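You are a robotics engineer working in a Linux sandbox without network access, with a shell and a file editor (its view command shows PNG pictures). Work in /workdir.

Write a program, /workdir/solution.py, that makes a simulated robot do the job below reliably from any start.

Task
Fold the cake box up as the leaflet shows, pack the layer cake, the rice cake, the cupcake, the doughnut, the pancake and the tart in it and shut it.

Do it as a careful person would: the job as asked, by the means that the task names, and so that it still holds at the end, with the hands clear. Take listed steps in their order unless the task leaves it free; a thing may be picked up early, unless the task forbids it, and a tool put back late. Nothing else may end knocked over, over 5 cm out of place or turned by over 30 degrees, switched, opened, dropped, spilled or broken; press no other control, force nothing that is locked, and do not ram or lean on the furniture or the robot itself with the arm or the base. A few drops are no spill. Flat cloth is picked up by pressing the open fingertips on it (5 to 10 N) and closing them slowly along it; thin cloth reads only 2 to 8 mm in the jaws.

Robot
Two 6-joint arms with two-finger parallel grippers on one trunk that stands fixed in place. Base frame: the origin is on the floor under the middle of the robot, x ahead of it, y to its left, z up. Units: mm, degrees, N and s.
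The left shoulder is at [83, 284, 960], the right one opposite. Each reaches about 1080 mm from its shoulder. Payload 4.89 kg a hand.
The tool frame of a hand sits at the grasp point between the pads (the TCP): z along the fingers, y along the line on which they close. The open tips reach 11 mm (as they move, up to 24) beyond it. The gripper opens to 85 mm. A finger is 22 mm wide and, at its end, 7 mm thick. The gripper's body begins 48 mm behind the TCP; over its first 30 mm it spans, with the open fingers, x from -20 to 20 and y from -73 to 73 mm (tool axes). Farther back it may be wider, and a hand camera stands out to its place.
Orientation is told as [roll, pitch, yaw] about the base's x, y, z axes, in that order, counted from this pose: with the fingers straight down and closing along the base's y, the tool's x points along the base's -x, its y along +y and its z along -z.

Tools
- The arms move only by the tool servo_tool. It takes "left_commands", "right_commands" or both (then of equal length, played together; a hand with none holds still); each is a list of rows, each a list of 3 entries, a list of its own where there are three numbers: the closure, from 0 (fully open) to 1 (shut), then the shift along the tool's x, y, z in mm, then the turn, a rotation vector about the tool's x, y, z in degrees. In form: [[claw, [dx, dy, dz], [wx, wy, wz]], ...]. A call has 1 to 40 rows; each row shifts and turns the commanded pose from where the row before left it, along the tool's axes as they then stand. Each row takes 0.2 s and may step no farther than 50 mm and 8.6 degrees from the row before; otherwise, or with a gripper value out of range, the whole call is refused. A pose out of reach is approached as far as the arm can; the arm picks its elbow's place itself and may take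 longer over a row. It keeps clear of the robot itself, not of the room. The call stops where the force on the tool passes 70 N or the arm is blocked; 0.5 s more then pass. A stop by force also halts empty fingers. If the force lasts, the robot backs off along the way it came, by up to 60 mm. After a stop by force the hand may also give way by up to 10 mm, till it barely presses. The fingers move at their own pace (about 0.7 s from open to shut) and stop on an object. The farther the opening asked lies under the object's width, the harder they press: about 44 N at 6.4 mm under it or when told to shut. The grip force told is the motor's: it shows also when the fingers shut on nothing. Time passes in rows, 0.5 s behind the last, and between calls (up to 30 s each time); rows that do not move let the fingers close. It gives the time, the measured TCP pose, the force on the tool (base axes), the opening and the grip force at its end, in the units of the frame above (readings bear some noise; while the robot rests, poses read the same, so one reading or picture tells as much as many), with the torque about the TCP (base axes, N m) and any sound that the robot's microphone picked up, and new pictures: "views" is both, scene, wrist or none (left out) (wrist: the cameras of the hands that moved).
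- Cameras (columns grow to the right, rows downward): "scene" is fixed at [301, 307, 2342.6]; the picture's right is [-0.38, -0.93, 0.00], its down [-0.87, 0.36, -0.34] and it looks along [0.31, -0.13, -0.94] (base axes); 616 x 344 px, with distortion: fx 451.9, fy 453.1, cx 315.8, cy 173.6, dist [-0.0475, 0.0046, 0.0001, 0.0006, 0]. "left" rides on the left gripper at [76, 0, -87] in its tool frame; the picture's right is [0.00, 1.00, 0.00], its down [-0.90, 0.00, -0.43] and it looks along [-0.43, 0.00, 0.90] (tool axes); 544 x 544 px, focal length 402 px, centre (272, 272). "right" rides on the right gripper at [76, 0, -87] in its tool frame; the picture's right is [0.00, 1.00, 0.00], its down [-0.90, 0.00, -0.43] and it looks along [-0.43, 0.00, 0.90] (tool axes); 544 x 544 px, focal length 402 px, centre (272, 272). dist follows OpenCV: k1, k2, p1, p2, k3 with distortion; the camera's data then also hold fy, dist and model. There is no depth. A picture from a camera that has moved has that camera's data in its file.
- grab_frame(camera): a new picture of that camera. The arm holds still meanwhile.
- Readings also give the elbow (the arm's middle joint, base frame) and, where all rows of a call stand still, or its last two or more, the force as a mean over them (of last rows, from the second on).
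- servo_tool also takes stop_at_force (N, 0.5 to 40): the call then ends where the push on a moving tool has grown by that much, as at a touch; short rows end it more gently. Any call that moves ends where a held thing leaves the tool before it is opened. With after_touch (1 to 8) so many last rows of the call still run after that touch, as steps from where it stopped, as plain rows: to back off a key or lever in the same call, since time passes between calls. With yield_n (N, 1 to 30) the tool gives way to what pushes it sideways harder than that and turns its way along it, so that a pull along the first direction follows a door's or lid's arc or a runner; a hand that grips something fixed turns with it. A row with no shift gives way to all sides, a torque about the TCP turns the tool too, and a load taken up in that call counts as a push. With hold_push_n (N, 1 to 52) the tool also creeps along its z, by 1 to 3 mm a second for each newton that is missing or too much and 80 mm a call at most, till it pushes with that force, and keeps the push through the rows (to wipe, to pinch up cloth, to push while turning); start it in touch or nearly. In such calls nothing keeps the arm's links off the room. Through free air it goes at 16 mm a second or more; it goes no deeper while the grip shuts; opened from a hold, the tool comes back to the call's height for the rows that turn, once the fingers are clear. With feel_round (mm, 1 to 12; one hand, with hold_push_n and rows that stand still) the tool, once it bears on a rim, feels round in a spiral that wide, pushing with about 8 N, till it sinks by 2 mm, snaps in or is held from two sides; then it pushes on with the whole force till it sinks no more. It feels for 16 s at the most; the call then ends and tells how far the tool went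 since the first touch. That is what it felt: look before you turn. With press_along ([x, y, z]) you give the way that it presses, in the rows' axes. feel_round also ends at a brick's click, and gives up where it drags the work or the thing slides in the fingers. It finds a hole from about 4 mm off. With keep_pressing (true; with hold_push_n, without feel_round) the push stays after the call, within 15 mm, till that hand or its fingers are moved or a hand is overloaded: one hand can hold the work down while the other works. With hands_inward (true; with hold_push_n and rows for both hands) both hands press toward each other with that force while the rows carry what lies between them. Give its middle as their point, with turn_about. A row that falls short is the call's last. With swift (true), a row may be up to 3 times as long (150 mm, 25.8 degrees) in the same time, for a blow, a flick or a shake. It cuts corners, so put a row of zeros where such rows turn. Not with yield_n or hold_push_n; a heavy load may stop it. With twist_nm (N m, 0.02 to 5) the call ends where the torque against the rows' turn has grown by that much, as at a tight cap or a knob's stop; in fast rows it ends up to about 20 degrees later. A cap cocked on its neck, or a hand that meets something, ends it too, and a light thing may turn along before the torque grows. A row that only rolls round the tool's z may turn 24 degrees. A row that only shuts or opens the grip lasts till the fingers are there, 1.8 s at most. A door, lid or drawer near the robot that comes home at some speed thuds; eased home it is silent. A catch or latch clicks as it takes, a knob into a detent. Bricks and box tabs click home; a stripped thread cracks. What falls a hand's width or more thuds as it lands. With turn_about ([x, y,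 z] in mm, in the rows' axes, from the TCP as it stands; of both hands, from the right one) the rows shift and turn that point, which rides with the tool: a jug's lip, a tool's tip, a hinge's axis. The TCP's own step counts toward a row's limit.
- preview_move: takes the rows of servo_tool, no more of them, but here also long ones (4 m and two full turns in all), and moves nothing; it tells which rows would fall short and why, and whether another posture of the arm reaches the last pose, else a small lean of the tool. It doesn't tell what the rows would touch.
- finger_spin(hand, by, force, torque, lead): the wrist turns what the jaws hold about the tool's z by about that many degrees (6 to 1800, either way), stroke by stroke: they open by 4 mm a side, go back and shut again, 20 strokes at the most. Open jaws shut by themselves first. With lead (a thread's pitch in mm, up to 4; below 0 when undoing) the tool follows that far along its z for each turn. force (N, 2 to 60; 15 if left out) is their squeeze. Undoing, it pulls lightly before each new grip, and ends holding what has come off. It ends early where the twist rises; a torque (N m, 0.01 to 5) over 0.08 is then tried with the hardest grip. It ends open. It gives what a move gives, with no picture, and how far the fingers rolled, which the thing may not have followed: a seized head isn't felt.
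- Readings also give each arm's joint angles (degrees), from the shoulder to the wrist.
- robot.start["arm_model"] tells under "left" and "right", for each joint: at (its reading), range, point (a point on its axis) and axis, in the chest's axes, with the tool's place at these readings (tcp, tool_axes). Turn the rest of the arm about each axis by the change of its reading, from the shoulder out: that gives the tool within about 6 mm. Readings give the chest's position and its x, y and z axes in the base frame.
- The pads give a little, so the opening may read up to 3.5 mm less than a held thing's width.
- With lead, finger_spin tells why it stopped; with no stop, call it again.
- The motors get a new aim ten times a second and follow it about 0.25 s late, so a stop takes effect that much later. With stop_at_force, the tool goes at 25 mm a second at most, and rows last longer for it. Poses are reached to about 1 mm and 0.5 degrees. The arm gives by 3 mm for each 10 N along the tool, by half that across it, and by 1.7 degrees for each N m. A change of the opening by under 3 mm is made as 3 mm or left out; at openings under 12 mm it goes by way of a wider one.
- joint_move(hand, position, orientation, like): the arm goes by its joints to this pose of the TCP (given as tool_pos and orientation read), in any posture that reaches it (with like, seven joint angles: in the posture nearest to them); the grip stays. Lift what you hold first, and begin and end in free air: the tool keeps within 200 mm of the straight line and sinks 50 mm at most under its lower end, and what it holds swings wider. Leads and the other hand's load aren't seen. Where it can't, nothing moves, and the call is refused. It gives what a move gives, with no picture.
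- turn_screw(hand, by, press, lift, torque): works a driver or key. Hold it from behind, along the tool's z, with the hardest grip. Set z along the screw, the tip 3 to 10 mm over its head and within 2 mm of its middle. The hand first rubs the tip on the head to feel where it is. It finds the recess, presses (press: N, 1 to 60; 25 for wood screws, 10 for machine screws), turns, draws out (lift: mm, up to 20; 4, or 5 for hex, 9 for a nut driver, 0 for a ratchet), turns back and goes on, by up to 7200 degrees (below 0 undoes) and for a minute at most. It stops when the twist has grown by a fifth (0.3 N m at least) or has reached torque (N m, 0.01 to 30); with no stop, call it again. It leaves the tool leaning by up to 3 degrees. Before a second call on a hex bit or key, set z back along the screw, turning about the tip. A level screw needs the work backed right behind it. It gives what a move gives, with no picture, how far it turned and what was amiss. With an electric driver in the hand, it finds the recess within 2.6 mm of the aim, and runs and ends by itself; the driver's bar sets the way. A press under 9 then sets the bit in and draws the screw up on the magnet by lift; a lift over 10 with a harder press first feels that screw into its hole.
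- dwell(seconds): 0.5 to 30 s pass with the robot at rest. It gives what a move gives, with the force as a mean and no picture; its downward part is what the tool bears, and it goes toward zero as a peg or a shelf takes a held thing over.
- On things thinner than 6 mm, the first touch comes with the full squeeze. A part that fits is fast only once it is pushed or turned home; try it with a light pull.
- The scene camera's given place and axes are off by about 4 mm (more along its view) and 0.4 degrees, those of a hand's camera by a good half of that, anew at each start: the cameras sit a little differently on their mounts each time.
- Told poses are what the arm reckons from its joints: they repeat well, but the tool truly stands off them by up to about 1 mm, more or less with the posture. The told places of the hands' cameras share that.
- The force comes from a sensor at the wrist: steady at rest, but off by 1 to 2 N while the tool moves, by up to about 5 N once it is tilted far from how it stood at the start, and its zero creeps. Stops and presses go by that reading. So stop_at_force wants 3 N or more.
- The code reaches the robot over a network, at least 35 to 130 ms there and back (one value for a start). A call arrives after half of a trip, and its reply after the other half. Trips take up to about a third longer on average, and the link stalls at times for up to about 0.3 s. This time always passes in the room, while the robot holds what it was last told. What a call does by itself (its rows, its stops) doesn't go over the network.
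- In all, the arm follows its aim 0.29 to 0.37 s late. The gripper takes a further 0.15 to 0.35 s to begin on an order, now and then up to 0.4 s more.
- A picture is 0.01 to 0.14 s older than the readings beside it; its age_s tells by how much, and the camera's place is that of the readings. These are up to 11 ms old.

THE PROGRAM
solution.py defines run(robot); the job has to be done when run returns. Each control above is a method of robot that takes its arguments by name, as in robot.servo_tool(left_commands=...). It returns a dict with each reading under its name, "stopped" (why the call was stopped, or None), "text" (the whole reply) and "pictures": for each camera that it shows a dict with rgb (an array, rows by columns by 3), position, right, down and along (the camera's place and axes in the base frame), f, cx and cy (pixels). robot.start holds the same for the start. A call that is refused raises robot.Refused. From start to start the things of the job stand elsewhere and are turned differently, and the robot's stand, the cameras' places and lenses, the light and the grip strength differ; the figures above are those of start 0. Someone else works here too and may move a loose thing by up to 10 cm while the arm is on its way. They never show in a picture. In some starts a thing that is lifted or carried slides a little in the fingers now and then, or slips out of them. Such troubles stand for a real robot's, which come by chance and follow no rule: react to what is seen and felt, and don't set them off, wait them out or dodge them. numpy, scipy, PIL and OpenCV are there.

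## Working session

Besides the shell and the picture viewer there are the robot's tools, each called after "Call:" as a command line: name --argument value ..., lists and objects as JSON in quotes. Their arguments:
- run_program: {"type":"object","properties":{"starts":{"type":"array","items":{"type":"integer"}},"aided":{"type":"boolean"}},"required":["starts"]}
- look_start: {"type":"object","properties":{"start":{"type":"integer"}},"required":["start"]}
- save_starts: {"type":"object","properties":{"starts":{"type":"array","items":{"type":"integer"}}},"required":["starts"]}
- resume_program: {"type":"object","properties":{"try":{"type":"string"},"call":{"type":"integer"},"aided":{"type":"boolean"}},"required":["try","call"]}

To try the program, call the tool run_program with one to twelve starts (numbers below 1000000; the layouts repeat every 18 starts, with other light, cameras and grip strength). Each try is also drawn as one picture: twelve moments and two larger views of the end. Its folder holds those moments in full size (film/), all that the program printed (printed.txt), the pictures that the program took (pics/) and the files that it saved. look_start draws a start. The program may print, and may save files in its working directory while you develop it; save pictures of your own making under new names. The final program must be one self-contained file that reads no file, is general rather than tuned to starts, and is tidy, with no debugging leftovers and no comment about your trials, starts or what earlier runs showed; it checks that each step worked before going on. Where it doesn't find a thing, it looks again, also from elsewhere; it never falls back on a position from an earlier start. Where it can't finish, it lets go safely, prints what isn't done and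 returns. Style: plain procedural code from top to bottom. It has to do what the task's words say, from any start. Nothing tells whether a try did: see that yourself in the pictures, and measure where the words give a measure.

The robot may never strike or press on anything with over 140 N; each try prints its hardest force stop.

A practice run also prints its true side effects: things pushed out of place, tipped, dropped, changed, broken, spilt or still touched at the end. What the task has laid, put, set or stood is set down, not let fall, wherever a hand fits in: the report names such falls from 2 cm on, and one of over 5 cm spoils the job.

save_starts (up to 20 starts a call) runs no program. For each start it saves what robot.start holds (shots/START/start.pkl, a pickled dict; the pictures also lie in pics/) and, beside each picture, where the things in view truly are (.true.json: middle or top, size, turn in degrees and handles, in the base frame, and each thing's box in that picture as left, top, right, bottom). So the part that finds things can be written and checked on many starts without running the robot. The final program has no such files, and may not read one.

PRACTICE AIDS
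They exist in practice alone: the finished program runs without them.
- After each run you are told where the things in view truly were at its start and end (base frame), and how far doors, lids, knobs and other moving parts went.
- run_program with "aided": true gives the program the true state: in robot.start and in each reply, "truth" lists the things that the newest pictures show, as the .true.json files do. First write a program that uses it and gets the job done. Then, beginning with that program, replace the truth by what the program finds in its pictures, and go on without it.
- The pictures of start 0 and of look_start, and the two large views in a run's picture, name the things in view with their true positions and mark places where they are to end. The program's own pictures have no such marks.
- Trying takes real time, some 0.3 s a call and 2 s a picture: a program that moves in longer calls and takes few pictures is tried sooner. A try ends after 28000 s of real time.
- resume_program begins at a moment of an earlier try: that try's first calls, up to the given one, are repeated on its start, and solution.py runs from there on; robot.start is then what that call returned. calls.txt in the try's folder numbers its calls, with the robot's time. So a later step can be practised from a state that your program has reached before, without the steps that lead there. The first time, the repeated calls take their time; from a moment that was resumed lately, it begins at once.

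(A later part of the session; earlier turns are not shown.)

View /workdir/pics/m.png

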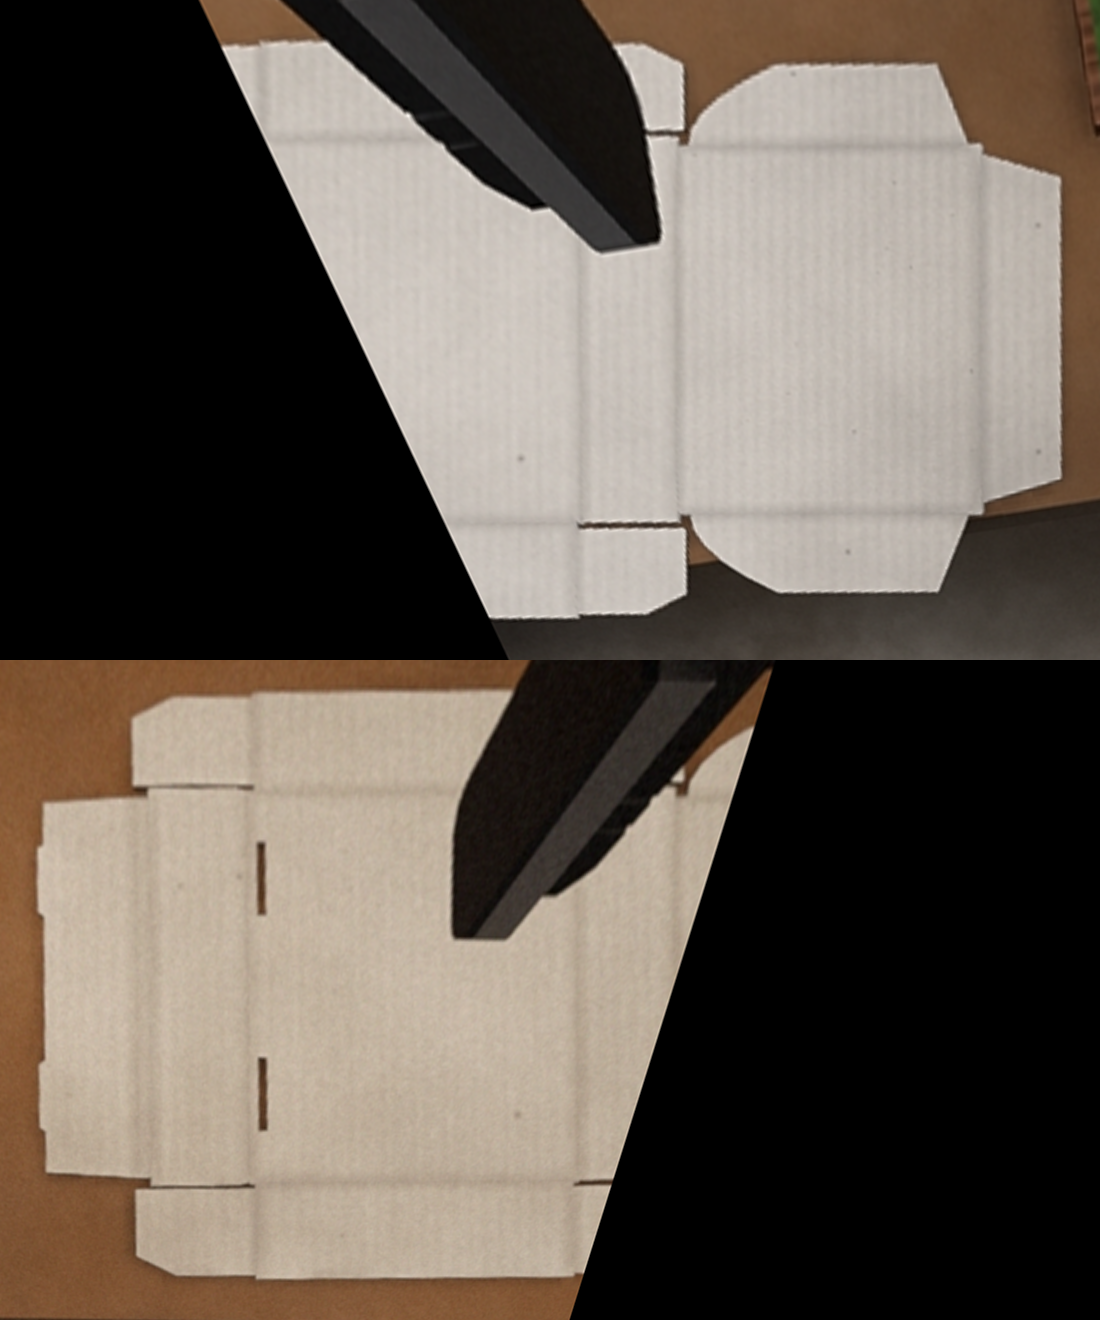

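```bash
cd /workdir; ls; ls dev; wc -l dev/*.py
```

```text
dev
pics
runs
shots
solution.py
start0
base.py
data.py
geom.py
handrect.py
lay.py
lib.py
rect.py
run1.py
steps.py
   60 dev/base.py
   17 dev/data.py
   20 dev/geom.py
   19 dev/handrect.py
   24 dev/lay.py
  114 dev/lib.py
   22 dev/rect.py
   12 dev/run1.py
  228 dev/steps.py
  516 total
```

```bash
cd /workdir; cat dev/lib.py; cat dev/steps.py
```

```text
import numpy as np, cv2, pickle
from scipy.spatial.transform import Rotation as Rot
np.set_printoptions(precision=1, suppress=True, linewidth=200)

TABLE = 740.0
DOWN = np.diag([-1.0, 1.0, -1.0])
X, Y, Z = np.eye(3)
S = {'side': 1, 'box': None, 'robot': None}
POSE, AIM, FORCE, GAP, ASKED = {}, {}, {}, {}, {'F': 85.0, 'L': 85.0}
TR = {}

def turn(axis, deg):
    return Rot.from_rotvec(np.asarray(axis, float) * deg, degrees=True).as_matrix()

def sin(a): return np.sin(np.radians(a))
def cos(a): return np.cos(np.radians(a))

def arm(hand):
    return 'right' if (hand == 'F') == (S['side'] > 0) else 'left'

def note(r):
    m = np.array([1.0, S['side'], 1.0])
    for hand in 'FL':
        a = arm(hand)
        if a + '_tool_pos' in r:
            R = Rot.from_euler('xyz', r[a + '_orientation'], degrees=True).as_matrix() @ DOWN
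            POSE[hand] = (m * r[a + '_tool_pos'], m[:, None] * R * m)
            FORCE[hand] = m * r[a + '_wrist_force']
            GAP[hand] = r[a + '_opening']
    for t in r.get('truth') or []:
        TR[t['name'].replace('cake box ', '')] = t
    for l in r['text'].split('\n'):
        if not l.startswith(('stopped in row', 'left_', 'right_', 'clock', 'chest', 'left joints', 'right joints', 'taken', 'stops so far')) or (l.startswith('stopped') and 'as was asked' not in l):
            print('   !', l[:200])
    S['last'] = r
    return r

def tip_length(gap):
    return np.interp(gap, [0, 10, 21, 32, 42.5, 53, 64.4, 75, 85.3], [23.7, 24.1, 24.1, 23.5, 22.4, 20.5, 17.9, 14.8, 11.0])

def rows_of(start, ways, step, swing):
    (p0, Ra), rows, s = start, [], S['side']
    for p1, Rb, gap in ways:
        w = Rot.from_matrix(Ra.T @ Rb).as_rotvec(degrees=True)
        n = int(max(1, np.ceil(np.linalg.norm(p1 - p0) / step), np.ceil(np.linalg.norm(w) / swing)))
        for i in range(n):
            d = (Ra @ turn(w, i / n)).T @ (p1 - p0) / n
            rows.append([float(np.clip(1 - gap / 85.3, 0, 1)), (d * [1, s, 1]).tolist(), (w / n * [s, 1, s]).tolist()])
        p0, Ra = p1, Rb
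    return rows

def move(ways, step=40, swing=8, views='none', **options):
    rows = {h: rows_of(AIM[h], w, step, swing) for h, w in ways.items()}
    n = max(map(len, rows.values()))
    for h in rows:
        rows[h] += [[rows[h][-1][0], [0, 0, 0], [0, 0, 0]]] * (n - len(rows[h]))
        ASKED[h] = ways[h][-1][2]
    if 'press_along' in options:
        options['press_along'] = ((AIM[next(iter(ways))][1].T @ options['press_along']) * [1, S['side'], 1]).tolist()
    for i in range(0, n, 40):
        r = note(S['robot'].servo_tool(**{arm(h) + '_commands': rows[h][i:i + 40] for h in rows}, views=views if i + 40 >= n else 'none', **options))
        short = r['stopped'] or 'out of reach' in r['text']
        if short:
            break
    for h in ways:
        AIM[h] = ways[h][-1][:2]
        if short:
            AIM[h] = POSE[h]
        elif 'hold_push_n' in options:
            AIM[h] = (POSE[h][0] - FORCE[h] / 2.7, AIM[h][1])
        elif np.linalg.norm(FORCE[h]) < 2.0 and np.linalg.norm(AIM[h][0] - POSE[h][0]) > 1.5:
            AIM[h] = POSE[h]
    if r['stopped'] and 'left the tool' in r['stopped']:
        near = {h: int(np.argmin([np.linalg.norm(p - POSE[h][0]) for p, _, _ in w])) for h, w in ways.items()}
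        return move({h: w[min(near[h] + 1, len(w) - 1):] for h, w in ways.items()}, step, swing, views, **options)
    return r

def at(tip, R, gap, box=None):
    x, y, yaw = box if box is not None else S['box']
    B = turn(Z, yaw)
    return (np.array([x, y, TABLE]) + B @ (np.asarray(tip, float) - R[:, 2] * tip_length(gap)), B @ R, gap)

def tip_of(hand):
    x, y, yaw = S['box']
    p, R = POSE[hand]
    return turn(Z, -yaw) @ (p + R[:, 2] * tip_length(ASKED[hand]) - [x, y, TABLE])

def here(hand, shift=(0, 0, 0), gap=None):
    return (AIM[hand][0] + shift, AIM[hand][1], ASKED[hand] if gap is None else gap)

def show(hand, tag=''):
    print(tag, hand, 'tip', tip_of(hand), 'F', turn(Z, -S['box'][2]) @ FORCE[hand], 'gap', GAP[hand], S['last'].get(arm(hand) + '_gripper_force'), 't', S['last'].get('clock'))

def angles(tag='', cam='scene'):
    r = note(S['robot'].grab_frame(camera=cam))
    b = [t for t in r['truth'] if t['name'] == 'cake box']
    sh = lambda n: ''.join(w[0] for w in n.split()[2:]) if len(n.split()) > 4 else n[9:].replace(' ', '_')
    print('  ', tag, ' '.join('%s=%.0f' % (sh(t['name']), t['now']) for t in r['truth'] if 'now' in t and abs(t['now']) > 0.5), [(t['centre'], t['yaw'], t['tilt']) for t in b])

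def true_box():
    b = TR['cake box']
    S['side'] = 1 if abs(b['yaw']) < 90 else -1
    S['box'] = np.array([b['centre'][0], b['centre'][1] * S['side'], (S['side'] * b['yaw'] + 90) % 180 - 90], float)

def begin(robot):
    S['robot'] = robot
    note(robot.start)
    if 'cake box' not in TR:
        note(robot.grab_frame(camera='scene'))
    true_box()
    note(robot.start)
    for h in 'FL':
        ASKED[h] = GAP[h] if GAP[h] > 2 else 0
        AIM[h] = (POSE[h][0] - FORCE[h] / 2.7 * (np.linalg.norm(FORCE[h]) > 3), POSE[h][1])

END = {'F': -1, 'L': 1}

def leaning(hand, lean, spin=0, ahead=0):
    return turn(Y, -ahead) @ turn(X, -END[hand] * lean) @ turn(Z, -END[hand] * spin) @ DOWN

def heel(R):
    return 11 * abs(R[2, 0]) + 7 * abs(R[2, 1])

def lowest(R):
    return -np.sign(R[2, 0].round(3)) * 11 * R[:, 0] - np.sign(R[2, 1].round(3)) * 7 * R[:, 1]

def slide(goal):
    start = S['box']
    spots = {'F': np.array([95.0, -152, 0]), 'L': np.array([84.0, 294, 0])}
    R = {'F': leaning('F', 12, 0, 25), 'L': leaning('L', 0, 0, 25)}
    off = {'F': 14 * X - 4 * Y, 'L': 14 * X + 4 * Y}
    spot = lambda h, z, k=1, box=None: at(spots[h] + k * off[h] + z * Z - lowest(R[h]), R[h], 0, box)
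    move({h: [spot(h, 120), spot(h, 8)] for h in 'FL'})
    z = {}
    for h in 'FL':
        move({h: [spot(h, -6)]}, step=3, stop_at_force=4)
        z[h] = tip_of(h)[2] - heel(R[h]) - 1
    print(z)
    n = int(max(np.linalg.norm(goal[:2] - start[:2]) / 10, abs(goal[2] - start[2]) / 2, 1))
    move({h: [spot(h, z[h], 0, start + (goal - start) * k) for k in [0, 0, *np.linspace(0, 1, n + 1), 1]] for h in 'FL'}, step=15)
    S['box'] = goal
    show('F', 'slid'); show('L')
    move({h: [spot(h, 3), spot(h, 120)] for h in 'FL'})

def hold(hand, x, y, lean=30, push=40):
    R = leaning(hand, lean, 90)
    move({hand: [at((x, y, 110), R, 30), at((x, y, 20), R, 30)]})
    move({hand: [at((x, y, 2), R, 30)]}, step=3, stop_at_force=4)
    move({hand: [here(hand)] * 6}, hold_push_n=push, keep_pressing=True, press_along=-Z)
    show(hand, 'hold')

def let_go(hand):
    move({hand: [here(hand, (0, 0, 25)), here(hand, (0, 0, 110))]})

def aside(hand):
    move({hand: [at((0, END[hand] * 220 + 50, 150), DOWN, 0)]})

def force_of(hand):
    return turn(Z, -S['box'][2]) @ FORCE[hand]

def pry(hand, hinge, out, length, R, face, press=8):
    outside = hinge + out * (length + face + 7)
    move({hand: [at(outside + 70 * Z, R, 0)]})
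    for attempt in range(4):
        move({hand: [at(outside + 8 * Z, R, 0)]})
        move({hand: [at(outside - 8 * Z, R, 0)]}, step=3, stop_at_force=4)
        low = tip_of(hand)[2]
        free = force_of(hand)
        move({hand: [at(outside - 14 * out + low * Z, R, 0)]}, step=1.5, stop_at_force=4)
        miss = (tip_of(hand) - hinge) @ out - face - length
        arc = lambda a, p=press: at(hinge + out * (miss + length * cos(a) + 1.5 * sin(a) + face - p) + Z * (low - 2 + length * sin(a)), R, 0)
        move({hand: [arc(0, p) for p in np.linspace(0, press, 5)] + [arc(a) for a in [0, 0, 2, 4, 7, 10, 14, 20, 26, 32, 36, 36, 36]]})
        push = (force_of(hand) - free) @ out
        print('pry miss %.1f low %.1f push %.1f' % (miss, low, push)); show(hand); angles()
        outside = hinge + out * (length + face + 7 + miss)
        move({hand: [arc(36, 0), at(outside + 22 * Z, R, 0)]})
        if push > 4:
            return miss, low

def fold(hand, hinge, out, length, final, R, face=11, wait=5):
    hinge, out = np.array([*hinge, 0.0]), np.array([*out, 0.0])
    miss, low = pry(hand, hinge, out, length, R, face)
    angles('rest')
    hinge = hinge + out * miss

    def arc(a):
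        press = np.interp(a, [10, 25, 60, 90], [5.5, 5.5, 2.5, 2.5])
        if a <= 90:
            return at(hinge + out * (length * cos(a) + 1.5 * sin(a) + face - press) + Z * (max(low, heel(R)) + length * (sin(a) - sin(11))), R, 0)
        r = length - 10
        return at(hinge + out * (r * cos(a) + 1.5 * sin(a) + face - press) + Z * (heel(R) + 0.5 + r * sin(a) - 1.5 * cos(a)), R, 0)

    move({hand: [at(hinge + out * (length + face + 5) + Z * max(low, heel(R)), R, 0)] + [arc(a) for a in [11, 11, 11, *np.arange(14, final, 6), final]]})
    note(S['robot'].dwell(seconds=wait)); show(hand, 'final'); angles()
    move({hand: [arc(a) for a in np.linspace(final, final * 0.5, 6)] + [at(hinge + out * (length * 0.4 + face) + 70 * Z, R, 0)]}); angles()

def fold_ear(hand, sx, sy, final, wait=0):
    def spot(a, z=14, off=0):
        d = np.array([-sx * sin(a), sy * cos(a), 0])
        n = np.array([sx * cos(a), sy * sin(a), 0])
        reach = max(11 * abs(n[0]) + 7 * abs(n[1]), 8 * abs(n[0]) + 13 * abs(n[1]))
        return at(np.array([sx * 96.5, sy * 78.2, z]) + 36 * d + (1.5 + reach + off) * n, leaning(hand, np.interp(a, [0, 60], [12, 0])), 0)
    move({hand: [spot(0, 75, 20), spot(0, 14, 20)]})
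    move({hand: [spot(a) for a in [*range(0, final, 10), final, final]] + [spot(final)] * (5 * wait)}); angles()
    move({hand: [spot(a) for a in np.linspace(final, 65, 6)] + [spot(65, 75)]}); angles()

def sides_and_ears():
    aside('L')
    hold('F', 0, -20)
    for sx in (-1, 1):
        fold('L', (sx * 96.5, 25), (sx, 0), 48.2, 146, DOWN)
    for sx in (1, -1):
        fold_ear('L', sx, 1, 162)
    let_go('F')
    aside('F')
    hold('L', 0, 25)
    for sx in (1, -1):
        fold_ear('F', sx, -1, 162)

def chain(a1, a23, d):
    way = lambda a: np.array([0, -cos(a), sin(a)])
    return np.array([0, -81.5, 1.5]) + 48 * way(a1) + 7 * way(a1 + min(0.5 * a23, 60)) + d * way(a1 + a23) + 1.5 * way(a1 + a23 - 90)

def straddle(y, z, gap, lean):
    return at(np.array([0, y + gap / 2 * cos(lean), z + gap / 2 * sin(lean)]), leaning('F', lean), gap)

def way(a):
    return np.array([0, -cos(a), sin(a)])

def finger(point, gap, lean, across):
    R = leaning('F', lean)
    return at(point - R[:, 1] * across, R, gap)

def raise_front():
    corner = -93 * X
    start = corner + [0, -205, -12]
    move({'F': [finger(start + 100 * Z, 0, 45, 7), finger(start + 20 * Z, 0, 45, 7)]})
    move({'F': [finger(start - 8 * Z, 0, 45, 7)]}, step=4, stop_at_force=4); show('F', 'low')
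    move({'F': [finger(corner + [0, -176, -20], 0, 45, 7), finger(corner + [0, -166, 0], 0, 45, 7)]}, step=5, stop_at_force=15); show('F', 'under')
    move({'F': [finger(chain(a, 10, 33) + corner * np.interp(a, [15, 50], [1, 0]), 0, np.interp(a, [30, 90], [45, 30]), 7) for a in range(0, 91, 4)]}); show('F', '90'); angles(cam=arm('F'))
    for part in ((15, 25, 35, 45), (55, 65, 75), (85, 95), (105, 115), (125,)):
        move({'F': [finger(chain(91, a, 32), 0, np.interp(a, [10, 90], [30, 0]), np.interp(a, [85, 100], [7, -7])) for a in part]}, step=4); show('F', part[-1]); angles(cam=arm('F'))
    note(S['robot'].dwell(seconds=3))
    move({'F': [finger(chain(a1, a, 38), 0, 0, 7) for a1, a in ((90, 100), (90, 80), (80, 65), (65, 55), (45, 45))]}, step=8); show('F', 'free'); angles(cam=arm('F'))

def roll_front():
    line = -35 * X
    move({'F': [finger(chain(42, 42, 38) + line, 56, 45, 28)] * 3})
    move({'F': [finger(chain(a1, a, 34) + line, 56, 45, 28) for a1, a in ((50, 50), (65, 60), (80, 70), (90, 80), (90, 90))]}, step=6); show('F', 'straddle'); angles(cam=arm('F'))
    def pinch(a):
        p, lean = chain(90, a, 32) + line, (180 - a) / 2
        gap = (p[1] + 83.5) / cos(lean)
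        return finger(p, gap - np.interp(a, [160, 180], [0, 3]), lean, gap / 2)
    for part in ((97, 104, 111, 118, 125, 131, 137, 143, 150), (155, 160, 165, 172, 180, 180)):
        move({'F': [pinch(a) for a in part]}, step=3); show('F', part[-1]); angles(cam=arm('F'))

def nudge_sides():
    for sx in (1, -1):
        spot = lambda x, z: at((sx * x, -45, z), DOWN, 0)
        move({'F': [spot(130, 80), spot(130, 36)]})
        move({'F': [spot(106, 36)] * 3}, step=8); show('F', 'nudge')
        move({'F': [spot(125, 36), spot(125, 80)]}); angles()

def press_top():
    move({'L': [here('L', (0, 0, 25)), here('L', (0, 20, 60))]})
    R = leaning('L', 35, 0)
    spot = lambda z, back=0: at(np.array([72, -77, z]) - lowest(R) - back * R[:, 2], R, 0)
    move({'L': [spot(60, 60)]}); show('L', 'near')
    move({'L': [spot(62)]}, step=5); show('L', 'over')
    for z in (55, 50, 46, 42, 38, 34, 30):
        move({'L': [spot(z)] * 3}, step=4); show('L', 'press'); angles(cam=arm('F'))
    move({'L': [spot(60), spot(60, 100)]}, views='wrist')

def table_edge():
    for y in (-250, -150):
        move({'F': [at((-125, y, 80), DOWN, 0)], }); move({'F': [at((-125, y, -15), DOWN, 0)]}, stop_at_force=5)
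        move({'F': [at((-40, y, -15), DOWN, 0)]}, step=4, stop_at_force=4); show('F', 'edge'); print(POSE['F'][0] + 11 * X)
        move({'F': [at((-125, y, -15), DOWN, 0), at((-125, y, 80), DOWN, 0)]})

def lid_point(back, lid, d):
    way = lambda a: np.array([0, cos(a), sin(a)])
    return np.array([0, 81.5, 1.5]) + 48.2 * way(back) + d * way(back + lid) + 1.5 * way(back + lid - 90)

def lid_finger(point, lean, across=-7):
    R = leaning('L', lean)
    return at(point - R[:, 1] * across, R, 0)

def wings_and_flap():
    aside('L')
    hold('F', 0, 180)
    for sx in (-1, 1):
        fold('L', (sx * 92.2, 228), (sx, 0), 40, 170, DOWN)
    fold('L', (0, 282.6), (0, 1), 40.4, 172, leaning('L', 0, 90))
    let_go('F')

def raise_lid():
    corner = -83 * X
    start = corner + [0, 306, -12]
    move({'L': [lid_finger(start + 100 * Z, 45), lid_finger(start + 20 * Z, 45)]})
    move({'L': [lid_finger(start - 8 * Z, 45)]}, step=4, stop_at_force=6); show('L', 'low')
    move({'L': [lid_finger(corner + [0, 277, -20], 45), lid_finger(corner + [0, 264, 0], 45)]}, step=5, stop_at_force=15); show('L', 'under')
    move({'L': [lid_finger(lid_point(a, 6, 133) + corner * np.interp(a, [10, 50], [1, 0]), np.interp(a, [30, 90], [45, 30])) for a in range(0, 93, 3)]}); show('L', '90'); angles(); angles(cam=arm('L'))
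    move({'L': [lid_finger(lid_point(91, a, 133), np.interp(a, [10, 70], [30, 0])) for a in range(9, 42, 3)]}); show('L', '40'); angles(cam=arm('L'))

def shut_lid():
    move({'F': [here('F', (0, 0, 10)), here('F', (0, -40, 70)), here('F', (0, -110, 70))]})
    R = leaning('F', 45)
    move({'F': [at((0, -120, 30), R, 0), at((0, -91, 30), R, 0)]})
    for part in ((45, 50, 55, 60), (65, 70), (73, 76), (79, 82), (85, 88), (90, 92), (94,), (96,)):
        move({'L': [lid_finger(lid_point(91, a, 133), np.interp(a, [10, 70], [30, 0])) for a in part]}, step=5); show('L', part[-1]); angles(cam=arm('L'))
    move({'L': [here('L', (0, 0, 100))]}, step=10, views='both'); angles(cam=arm('L'))

def refold_ear(hand, sx, sy, final, wait):
    def spot(a, z=14, off=0):
        d = np.array([-sx * sin(a), sy * cos(a), 0])
        n = np.array([sx * cos(a), sy * sin(a), 0])
        reach = max(11 * abs(n[0]) + 7 * abs(n[1]), 8 * abs(n[0]) + 13 * abs(n[1]))
        return at(np.array([sx * 96.5, sy * 78.2, z]) + 36 * d + (1.5 + reach + off) * n, DOWN, 0)
    move({hand: [spot(70, 110, 10), spot(70, 14, 10)]})
    move({hand: [spot(a) for a in [*range(70, final, 10), final, final]] + [spot(final)] * (5 * wait)}); show(hand); angles()
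    move({hand: [spot(a) for a in np.linspace(final, 65, 6)] + [spot(65, 110)]}); angles()

def polar(a, r):
    return np.array([0, 81.5 + r * cos(a) + 1.5 * sin(a), 1.5 + r * sin(a) - 1.5 * cos(a)])

def scoop_lid():
    corner = -83 * X
    start = corner + [0, 325, -12]
    move({'L': [lid_finger(start + 150 * Z, 45), lid_finger(start + 20 * Z, 45)]})
    move({'L': [lid_finger(start - 8 * Z, 45)]}, step=4, stop_at_force=6); show('L', 'low')
    move({'L': [lid_finger(corner + [0, 277, -20], 45), lid_finger(corner + [0, 264, 0], 45)]}, step=5, stop_at_force=15); show('L', 'under')
    move({'L': [lid_finger(polar(a, 176) + corner * np.interp(a, [10, 45], [1, 0]), 45) for a in range(5, 96, 5)]}, step=10); angles()

def clamp_back(lid, d=45, z=24):
    top, rear = lid_point(91, lid, d), np.array([0, 83.0, z])
    v = rear - top
    lean, gap = np.degrees(np.arctan2(-v[2], v[1])), np.linalg.norm(v)
    return at((top + rear) / 2, leaning('L', lean), gap)

def flap_point(lid, flap, d):
    way = lambda a: np.array([0, cos(a), sin(a)])
    return lid_point(91, lid, 153) - 1.5 * way(1 + lid) + d * way(91 + lid + flap) + 1.5 * way(1 + lid + flap)
```

```bash
cd /workdir; cat dev/run1.py; cat dev/data.py; cat dev/lay.py; cat dev/geom.py; cat dev/handrect.py; ls runs | tail -20; ls runs/040_start0 ; ls runs/037_start0; ls shots/0 shots/0/pics; nproc; free -g
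```

```text
def run(robot):
    begin(robot)
    ASKED['F'] = 8
    show('F')
    for i in range(4):
        move({'F': [here('F', (0, -1.5, 3), gap=8)] * 3}); show('F', 'up'); angles(cam=arm('F'))
    move({'F': [at((-35, -78, 26), DOWN, 8)] * 3}); show('F', 'mid'); angles(cam=arm('F'))
    for i in range(4):
        move({'F': [here('F', (0, 0, -3), gap=8)] * 3}); show('F', 'down'); angles(cam=arm('F'))
    for g in (11, 14, 25):
        move({'F': [here('F', gap=g)] * 5}); show('F'); angles(cam=arm('F'))
import pickle, json, glob, numpy as np, cv2
def load(n):
    s = pickle.load(open(f'/workdir/shots/{n}/start.pkl', 'rb'))
    T = {}
    for f in glob.glob(f'/workdir/shots/{n}/pics/*.true.json'):
        for t in json.load(open(f))['things']:
            T[t['name']] = t
    return s, T
def project(p, pts):
    d = pts - p['position']
    z = d @ p['along']
    return np.stack([p['cx'] + p['f'] * (d @ p['right']) / z, p['cy'] + p['f'] * (d @ p['down']) / z], -1)
def runpic(path):
    p = json.load(open(path[:-4] + '.json'))
    p = {k: np.array(v) if isinstance(v, list) else v for k, v in p.items()}
    p['rgb'] = cv2.imread(path)[..., ::-1].copy()
    return p
import json,pickle,numpy as np,cv2
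ims=[]
for i in range(18):
    T={t['name']:t for t in json.load(open(f'shots/{i}/pics/000_scene.true.json'))['things']}
    for c in ['left','right']:
        for t in json.load(open(f'shots/{i}/pics/000_{c}.true.json'))['things']: T.setdefault(t['name'],t)
    p=pickle.load(open(f'shots/{i}/start.pkl','rb'))['pictures']['scene']
    s=1 if abs(T['cake box']['yaw'])<90 else -1
    xs=np.arange(1200,480,-3.);ys=np.arange(800,-800,-3.)
    Y,X=np.meshgrid(ys,xs)
    d=np.stack([X,Y*s,0*X+740],-1)-p['position'];z=d@p['along'];a=d@p['right']/z;b=d@p['down']/z
    r2=a*a+b*b;k=p.get('dist',np.zeros(5));g=1+k[0]*r2+k[1]*r2*r2
    im=cv2.remap(p['rgb'],(a*g*p['f']+p['cx']-.5).astype('f4'),(b*g*p.get('fy',p['f'])+p['cy']-.5).astype('f4'),cv2.INTER_LINEAR)
    cv2.line(im,(0,200),(533,200),(0,255,0),1);cv2.putText(im,str(i),(5,20),0,0.7,(255,255,0),2)
    ims.append(im)
    o=[]
    for m,e in (('cupcake','layer cake'),('doughnut','tart')):
        c=np.array(T[m]['centre'][:2]);u=np.array(T[e]['centre'][:2])-c;u/=np.linalg.norm(u);v=np.array([-u[1],u[0]])
        P=np.array([c+u*a+v*b for a in np.linspace(-135,135,28) for b in (-50,50)]);P[:,1]*=s
        Q=P[P[:,0]<700+150]
        o.append((round(P[np.abs(P[:,1]).argmin(),1]),round(Q[np.abs(Q[:,1]).argmin(),1]) if len(Q) else None))
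    o.sort()
    print(i,s,T['cake box']['centre'][0],T['cake box']['centre'][1]*s,(s*T['cake box']['yaw']+90)%180-90,o)
cv2.imwrite('/tmp/a.png',np.vstack([np.hstack(ims[i:i+3]) for i in range(0,18,3)])[...,::-1])
import json,pickle,numpy as np,collections
A=collections.defaultdict(lambda: collections.defaultdict(list))
for i in range(18):
    T={}
    for c in ['scene','left','right']:
        for t in json.load(open(f'shots/{i}/pics/000_{c}.true.json'))['things']:
            T[t['name']]=t
    b=T['cake box']; c=np.array(b['centre']); a=np.radians(b['yaw'])
    R=np.array([[np.cos(a),-np.sin(a),0],[np.sin(a),np.cos(a),0],[0,0,1]])
    for n,t in T.items():
        if 'pivot' in t:
            A[n]['centre'].append(R.T@(np.array(t['centre'])-c))
            A[n]['pivot'].append(R.T@(np.array(t['pivot'])-c))
            A[n]['axis'].append(R.T@(np.array(t['axis'])))
            A[n]['so'].append(t['shut_open'])
            if 'handles' in t: A[n]['h'].append(R.T@(np.array(t['handles'][0])-c))
    A['inside']['centre'].append(R.T@(np.array(T['cake box inside']['top'])-c))
np.set_printoptions(precision=1,suppress=True)
for n,d in sorted(A.items()):
    print(n,len(d['centre']),{k:np.round(np.mean(v,0),1).tolist() for k,v in d.items()})
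import pickle,numpy as np,cv2,glob
out=pickle.load(open(sorted(glob.glob('runs/*/hand.pkl'))[-1],'rb'))
s=1.7
ims=[]
for k,(p,(t,R)) in enumerate(out):
    a=np.arange(-110,110,1/s);z=np.arange(-330,40,1/s)
    A,Z=np.meshgrid(a,z)
    P=t+A[...,None]*R[:,0 if k==0 else 1]+Z[...,None]*R[:,2]
    d=P-p['position']
    zz=d@p['along']
    u=d@p['right']/zz*p['f']+p['cx'];v=d@p['down']/zz*p['f']+p['cy']
    im=cv2.remap((255*(p['rgb']/255)**0.55).astype('u1'),u.astype('f4')-0.5,v.astype('f4')-0.5,cv2.INTER_CUBIC)
    for x in range(-100,110,20):
        cv2.line(im,(int((x+110)*s),im.shape[0]-10),(int((x+110)*s),im.shape[0]),(0,255,0))
        if x%40==0: cv2.putText(im,str(x),(int((x+110)*s)-10,im.shape[0]-12),0,0.35,(0,255,0))
    for y in range(-320,40,20):
        cv2.line(im,(0,int((y+330)*s)),(10,int((y+330)*s)),(0,255,0)); cv2.putText(im,str(y),(12,int((y+330)*s)+4),0,0.35,(0,255,0))
    ims.append(im)
cv2.imwrite('/tmp/a.png',np.hstack(ims)[...,::-1])
021_start0
022_start0
023_start0
024_start0
025_start0
026_start0
027_start0
028_start0
029_start0
030_start0
031_start0
032_start0
033_start0
034_start0
035_start0
036_start0
037_start0
038_start0
039_start0
040_start0
calls.txt
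film
film.png
pics
printed.txt
solution.py
calls.txt
film
film.png
pics
printed.txt
solution.py
shots/0:
pics
start.pkl

shots/0/pics:
000_left.json
000_left.png
000_left.true.json
000_right.json
000_right.png
000_right.true.json
000_scene.json
000_scene.png
000_scene.true.json
2
               total        used        free      shared  buff/cache   available
Mem:               3           0           3           0           0           3
Swap:              0           0           0
```

View /workdir/start0/pics/000_scene.png

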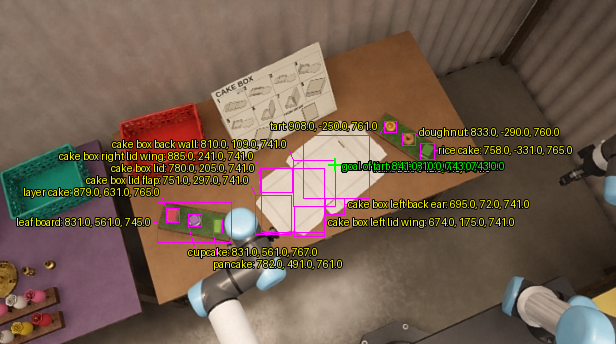

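```bash
cd /workdir; for n in 015 020 025 026 033 034 037 038 039; do echo "=== $n"; awk '/^def run\(robot\)/,0' runs/${n}_start0/solution.py; done
```

```text
=== 015
def run(robot):
    begin(robot)
    slide(np.array([662., 15, 0])); angles('slid')
    true_box()
    sides_and_ears()
    angles('end')
=== 020
def run(robot):
    begin(robot)
    nudge_sides()
    table_edge()
    raise_front()
    roll_front()
    for k in range(4):
        move({'F': [here('F', -3 * Z)] * 3}); show('F', 'down'); angles(cam=arm('F'))
    move({'F': [here('F', 12 * Z, gap=30)] * 4}); angles('open')
    move({'F': [here('F', (0, 0, 100))]}, views='both'); angles('up')
=== 025
def run(robot):
    begin(robot)
    ASKED['F'] = 7.5
    move({'L': [here('L', (0, 0, 25)), here('L', (0, 20, 60))]})
    angles(cam=arm('F'))
    move({'L': [at((55, -10, 65), leaning('L', 35, 90), 30)]}, views='wrist')
    R = leaning('L', 25, 0)
    spot = lambda y, z, back=0: at(np.array([75, y, z]) - back * R[:, 2], R, 0)
    move({'L': [spot(-75, 65, 60)]})
    for y in (-87, -84, -81, -78, -75, -72, -69):
        move({'L': [spot(y, 64)]}, step=8)
        move({'L': [spot(y, 44)]}, step=2, stop_at_force=4); show('L', y)
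    move({'L': [spot(-75, 64)]}, step=8)
    for z in (52, 46, 40, 34):
        move({'L': [spot(-75, z)] * 3}, step=4); show('L', 'press'); angles(cam=arm('F'))
    for g in (11, 14):
        move({'F': [here('F', gap=g)] * 5}); show('F'); show('L'); angles(cam=arm('F'))
    move({'L': [spot(-75, 64)]}, step=8)
    move({'F': [here('F', gap=30)] * 4}); angles('open', cam=arm('F'))
=== 026
def run(robot):
    begin(robot)
    move({'F': [here('F', (0, 0, 100))], 'L': [here('L', (0, 100, 60))]})
    wings_and_flap()
    true_box()
    raise_lid()
    shut_lid()
=== 033
def run(robot):
    begin(robot)
    move({'L': [at((0, -23, 52), DOWN, 0), at((0, -62, 52), DOWN, 0)]}, step=5); show('L'); angles()
    for z in (46, 42, 38, 34, 30):
        move({'L': [at((0, -62, z), DOWN, 0)] * 3}, step=3); show('L'); angles()
    for z in (46, 52, 60, 70):
        move({'L': [at((0, -62, z), DOWN, 0)] * 3}, step=3); note(robot.dwell(seconds=1)); show('L'); angles()
    move({'L': [at((0, -62, 70), DOWN, 0)] * 3}, views='both')
=== 034
def run(robot):
    begin(robot)
    fold('L', (0, 282.6), (0, 1), 40.4, 90, leaning('L', 0, 90), wait=0.5)
    let_go('F')
    aside('L')
    hold('F', 0, -20)
    for sx in (1, -1):
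        refold_ear('L', sx, 1, 162, 5)
    scoop_lid()
    note(robot.dwell(seconds=5))
    move({'L': [lid_finger(polar(a, 176), 45) for a in range(95, 29, -5)]}); angles()
    move({'F': [here('F', -AIM['F'][1][:, 2] * 100)]}); angles()
    R = leaning('F', 45)
    move({'F': [at((0, -130, 100), R, 0), at((0, -120, 20), R, 0), at((0, -90, 20), R, 0)]}); show('F')
    move({'L': [lid_finger(polar(a, np.interp(a, [50, 85], [176, 110])), 45) for a in range(30, 91, 5)]}); angles()
    move({'L': [lid_finger(lid_point(91, a, 55), np.interp(a, [10, 70], [45, 20])) for a in range(5, 61, 5)]}, step=5); show('L'); angles()
=== 037
def run(robot):
    begin(robot)
    a = clamp_back(58, 50, 34)
    move({'L': [(a[0] + [0, 3, 3], a[1], a[2] + 4), a]}, step=2); show('L'); angles()
    move({'L': [clamp_back(62, 48, 34), clamp_back(68, 48, 32)]}, step=3); show('L'); angles()
    move({'F': [here('F', (0, -50, 0))]}); angles()
    R = leaning('F', 0, 90)
    move({'F': [at((0, -150, 75), R, 0)]})
    for f in (48, 75, 90, 100, 106):
        p = flap_point(68, f, 38)
        move({'F': [at((0, p[1] - 11, p[2] - np.interp(f, [75, 100], [8, -2])), R, 0)]}, step=3); show('F', f); angles()
    for lid in (72, 76, 80):
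        p = flap_point(lid, 100, 28)
        move({'L': [clamp_back(lid + 2, 48, 30)], 'F': [at((0, p[1] - 11, max(p[2], 58)), R, 0)]}, step=3); show('F', lid); show('L'); angles()
    move({'F': [here('F', (0, -15, 0))]}, step=5, views='both'); angles()
=== 038
def run(robot):
    begin(robot)
    R = leaning('F', 15, 90)
    move({'F': [at((0, -100, 100), R, 0), at((0, -58, 90), R, 0)]})
    for z in (70, 60, 54, 50, 46, 43):
        move({'F': [at((0, -58, z), R, 0)] * 2}, step=3); note(robot.dwell(seconds=0.6)); show('F', z); angles()
    move({'L': [here('L', -AIM['L'][1][:, 2] * 100)]}); angles()
    for z in (48, 52, 60, 100):
        move({'F': [at((0, -58, z), R, 0)] * 2}, step=3); note(robot.dwell(seconds=0.6)); show('F', z); angles()
    for i in range(3):
        note(robot.dwell(seconds=20)); angles()
    move({'F': [at((0, -58, 200), DOWN, 85)]}, views='both')
=== 039
def run(robot):
    begin(robot)
    S['box'] = np.array([0.0, 0, 0])
    for name, hand, width in (('pancake', 'L', 30), ('cupcake', 'L', 43), ('layer cake', 'L', 34), ('rice cake', 'F', 34), ('doughnut', 'F', 46), ('tart', 'F', 44)):
        t = TR[name]
        c = np.array([*t['centre'][:2], 0.0])
        yaw = (t['yaw'] + 90) % 180 - 90
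        R = turn(Z, yaw) @ DOWN
        move({hand: [at(c + [-30, 0, 200], DOWN, 85)]}, views='wrist')
        move({hand: [at(c + 100 * Z, R, width + 16), at(c + 70 * Z, R, width + 16)]}, views='wrist')
        move({hand: [at(c + 15 * Z, R, width + 16)]}, step=15)
        p = here(hand)
        for g in (3, 1, 0, -1, -2, -3):
            move({hand: [(p[0], p[1], width + 9)] * 3})
            move({hand: [(p[0], p[1], width + g)] * 5})
            r = S['last']
            print(name, g, r[arm(hand) + '_opening'], r[arm(hand) + '_gripper_force'], FORCE[hand])
            if r[arm(hand) + '_gripper_force'] > 3.5:
                break
        move({hand: [here(hand, 20 * Z)]}, step=8)
        r = note(robot.dwell(seconds=2)); print('lifted', r[arm(hand) + '_opening'], r[arm(hand) + '_gripper_force'], FORCE[hand])
        r = note(robot.grab_frame(camera=arm(hand))); print(TR[name]['centre'])
        move({hand: [here(hand, -20 * Z)]}, step=8)
        move({hand: [here(hand, gap=width + 16)] * 4 + [here(hand, 120 * Z, gap=width + 16)]})
```

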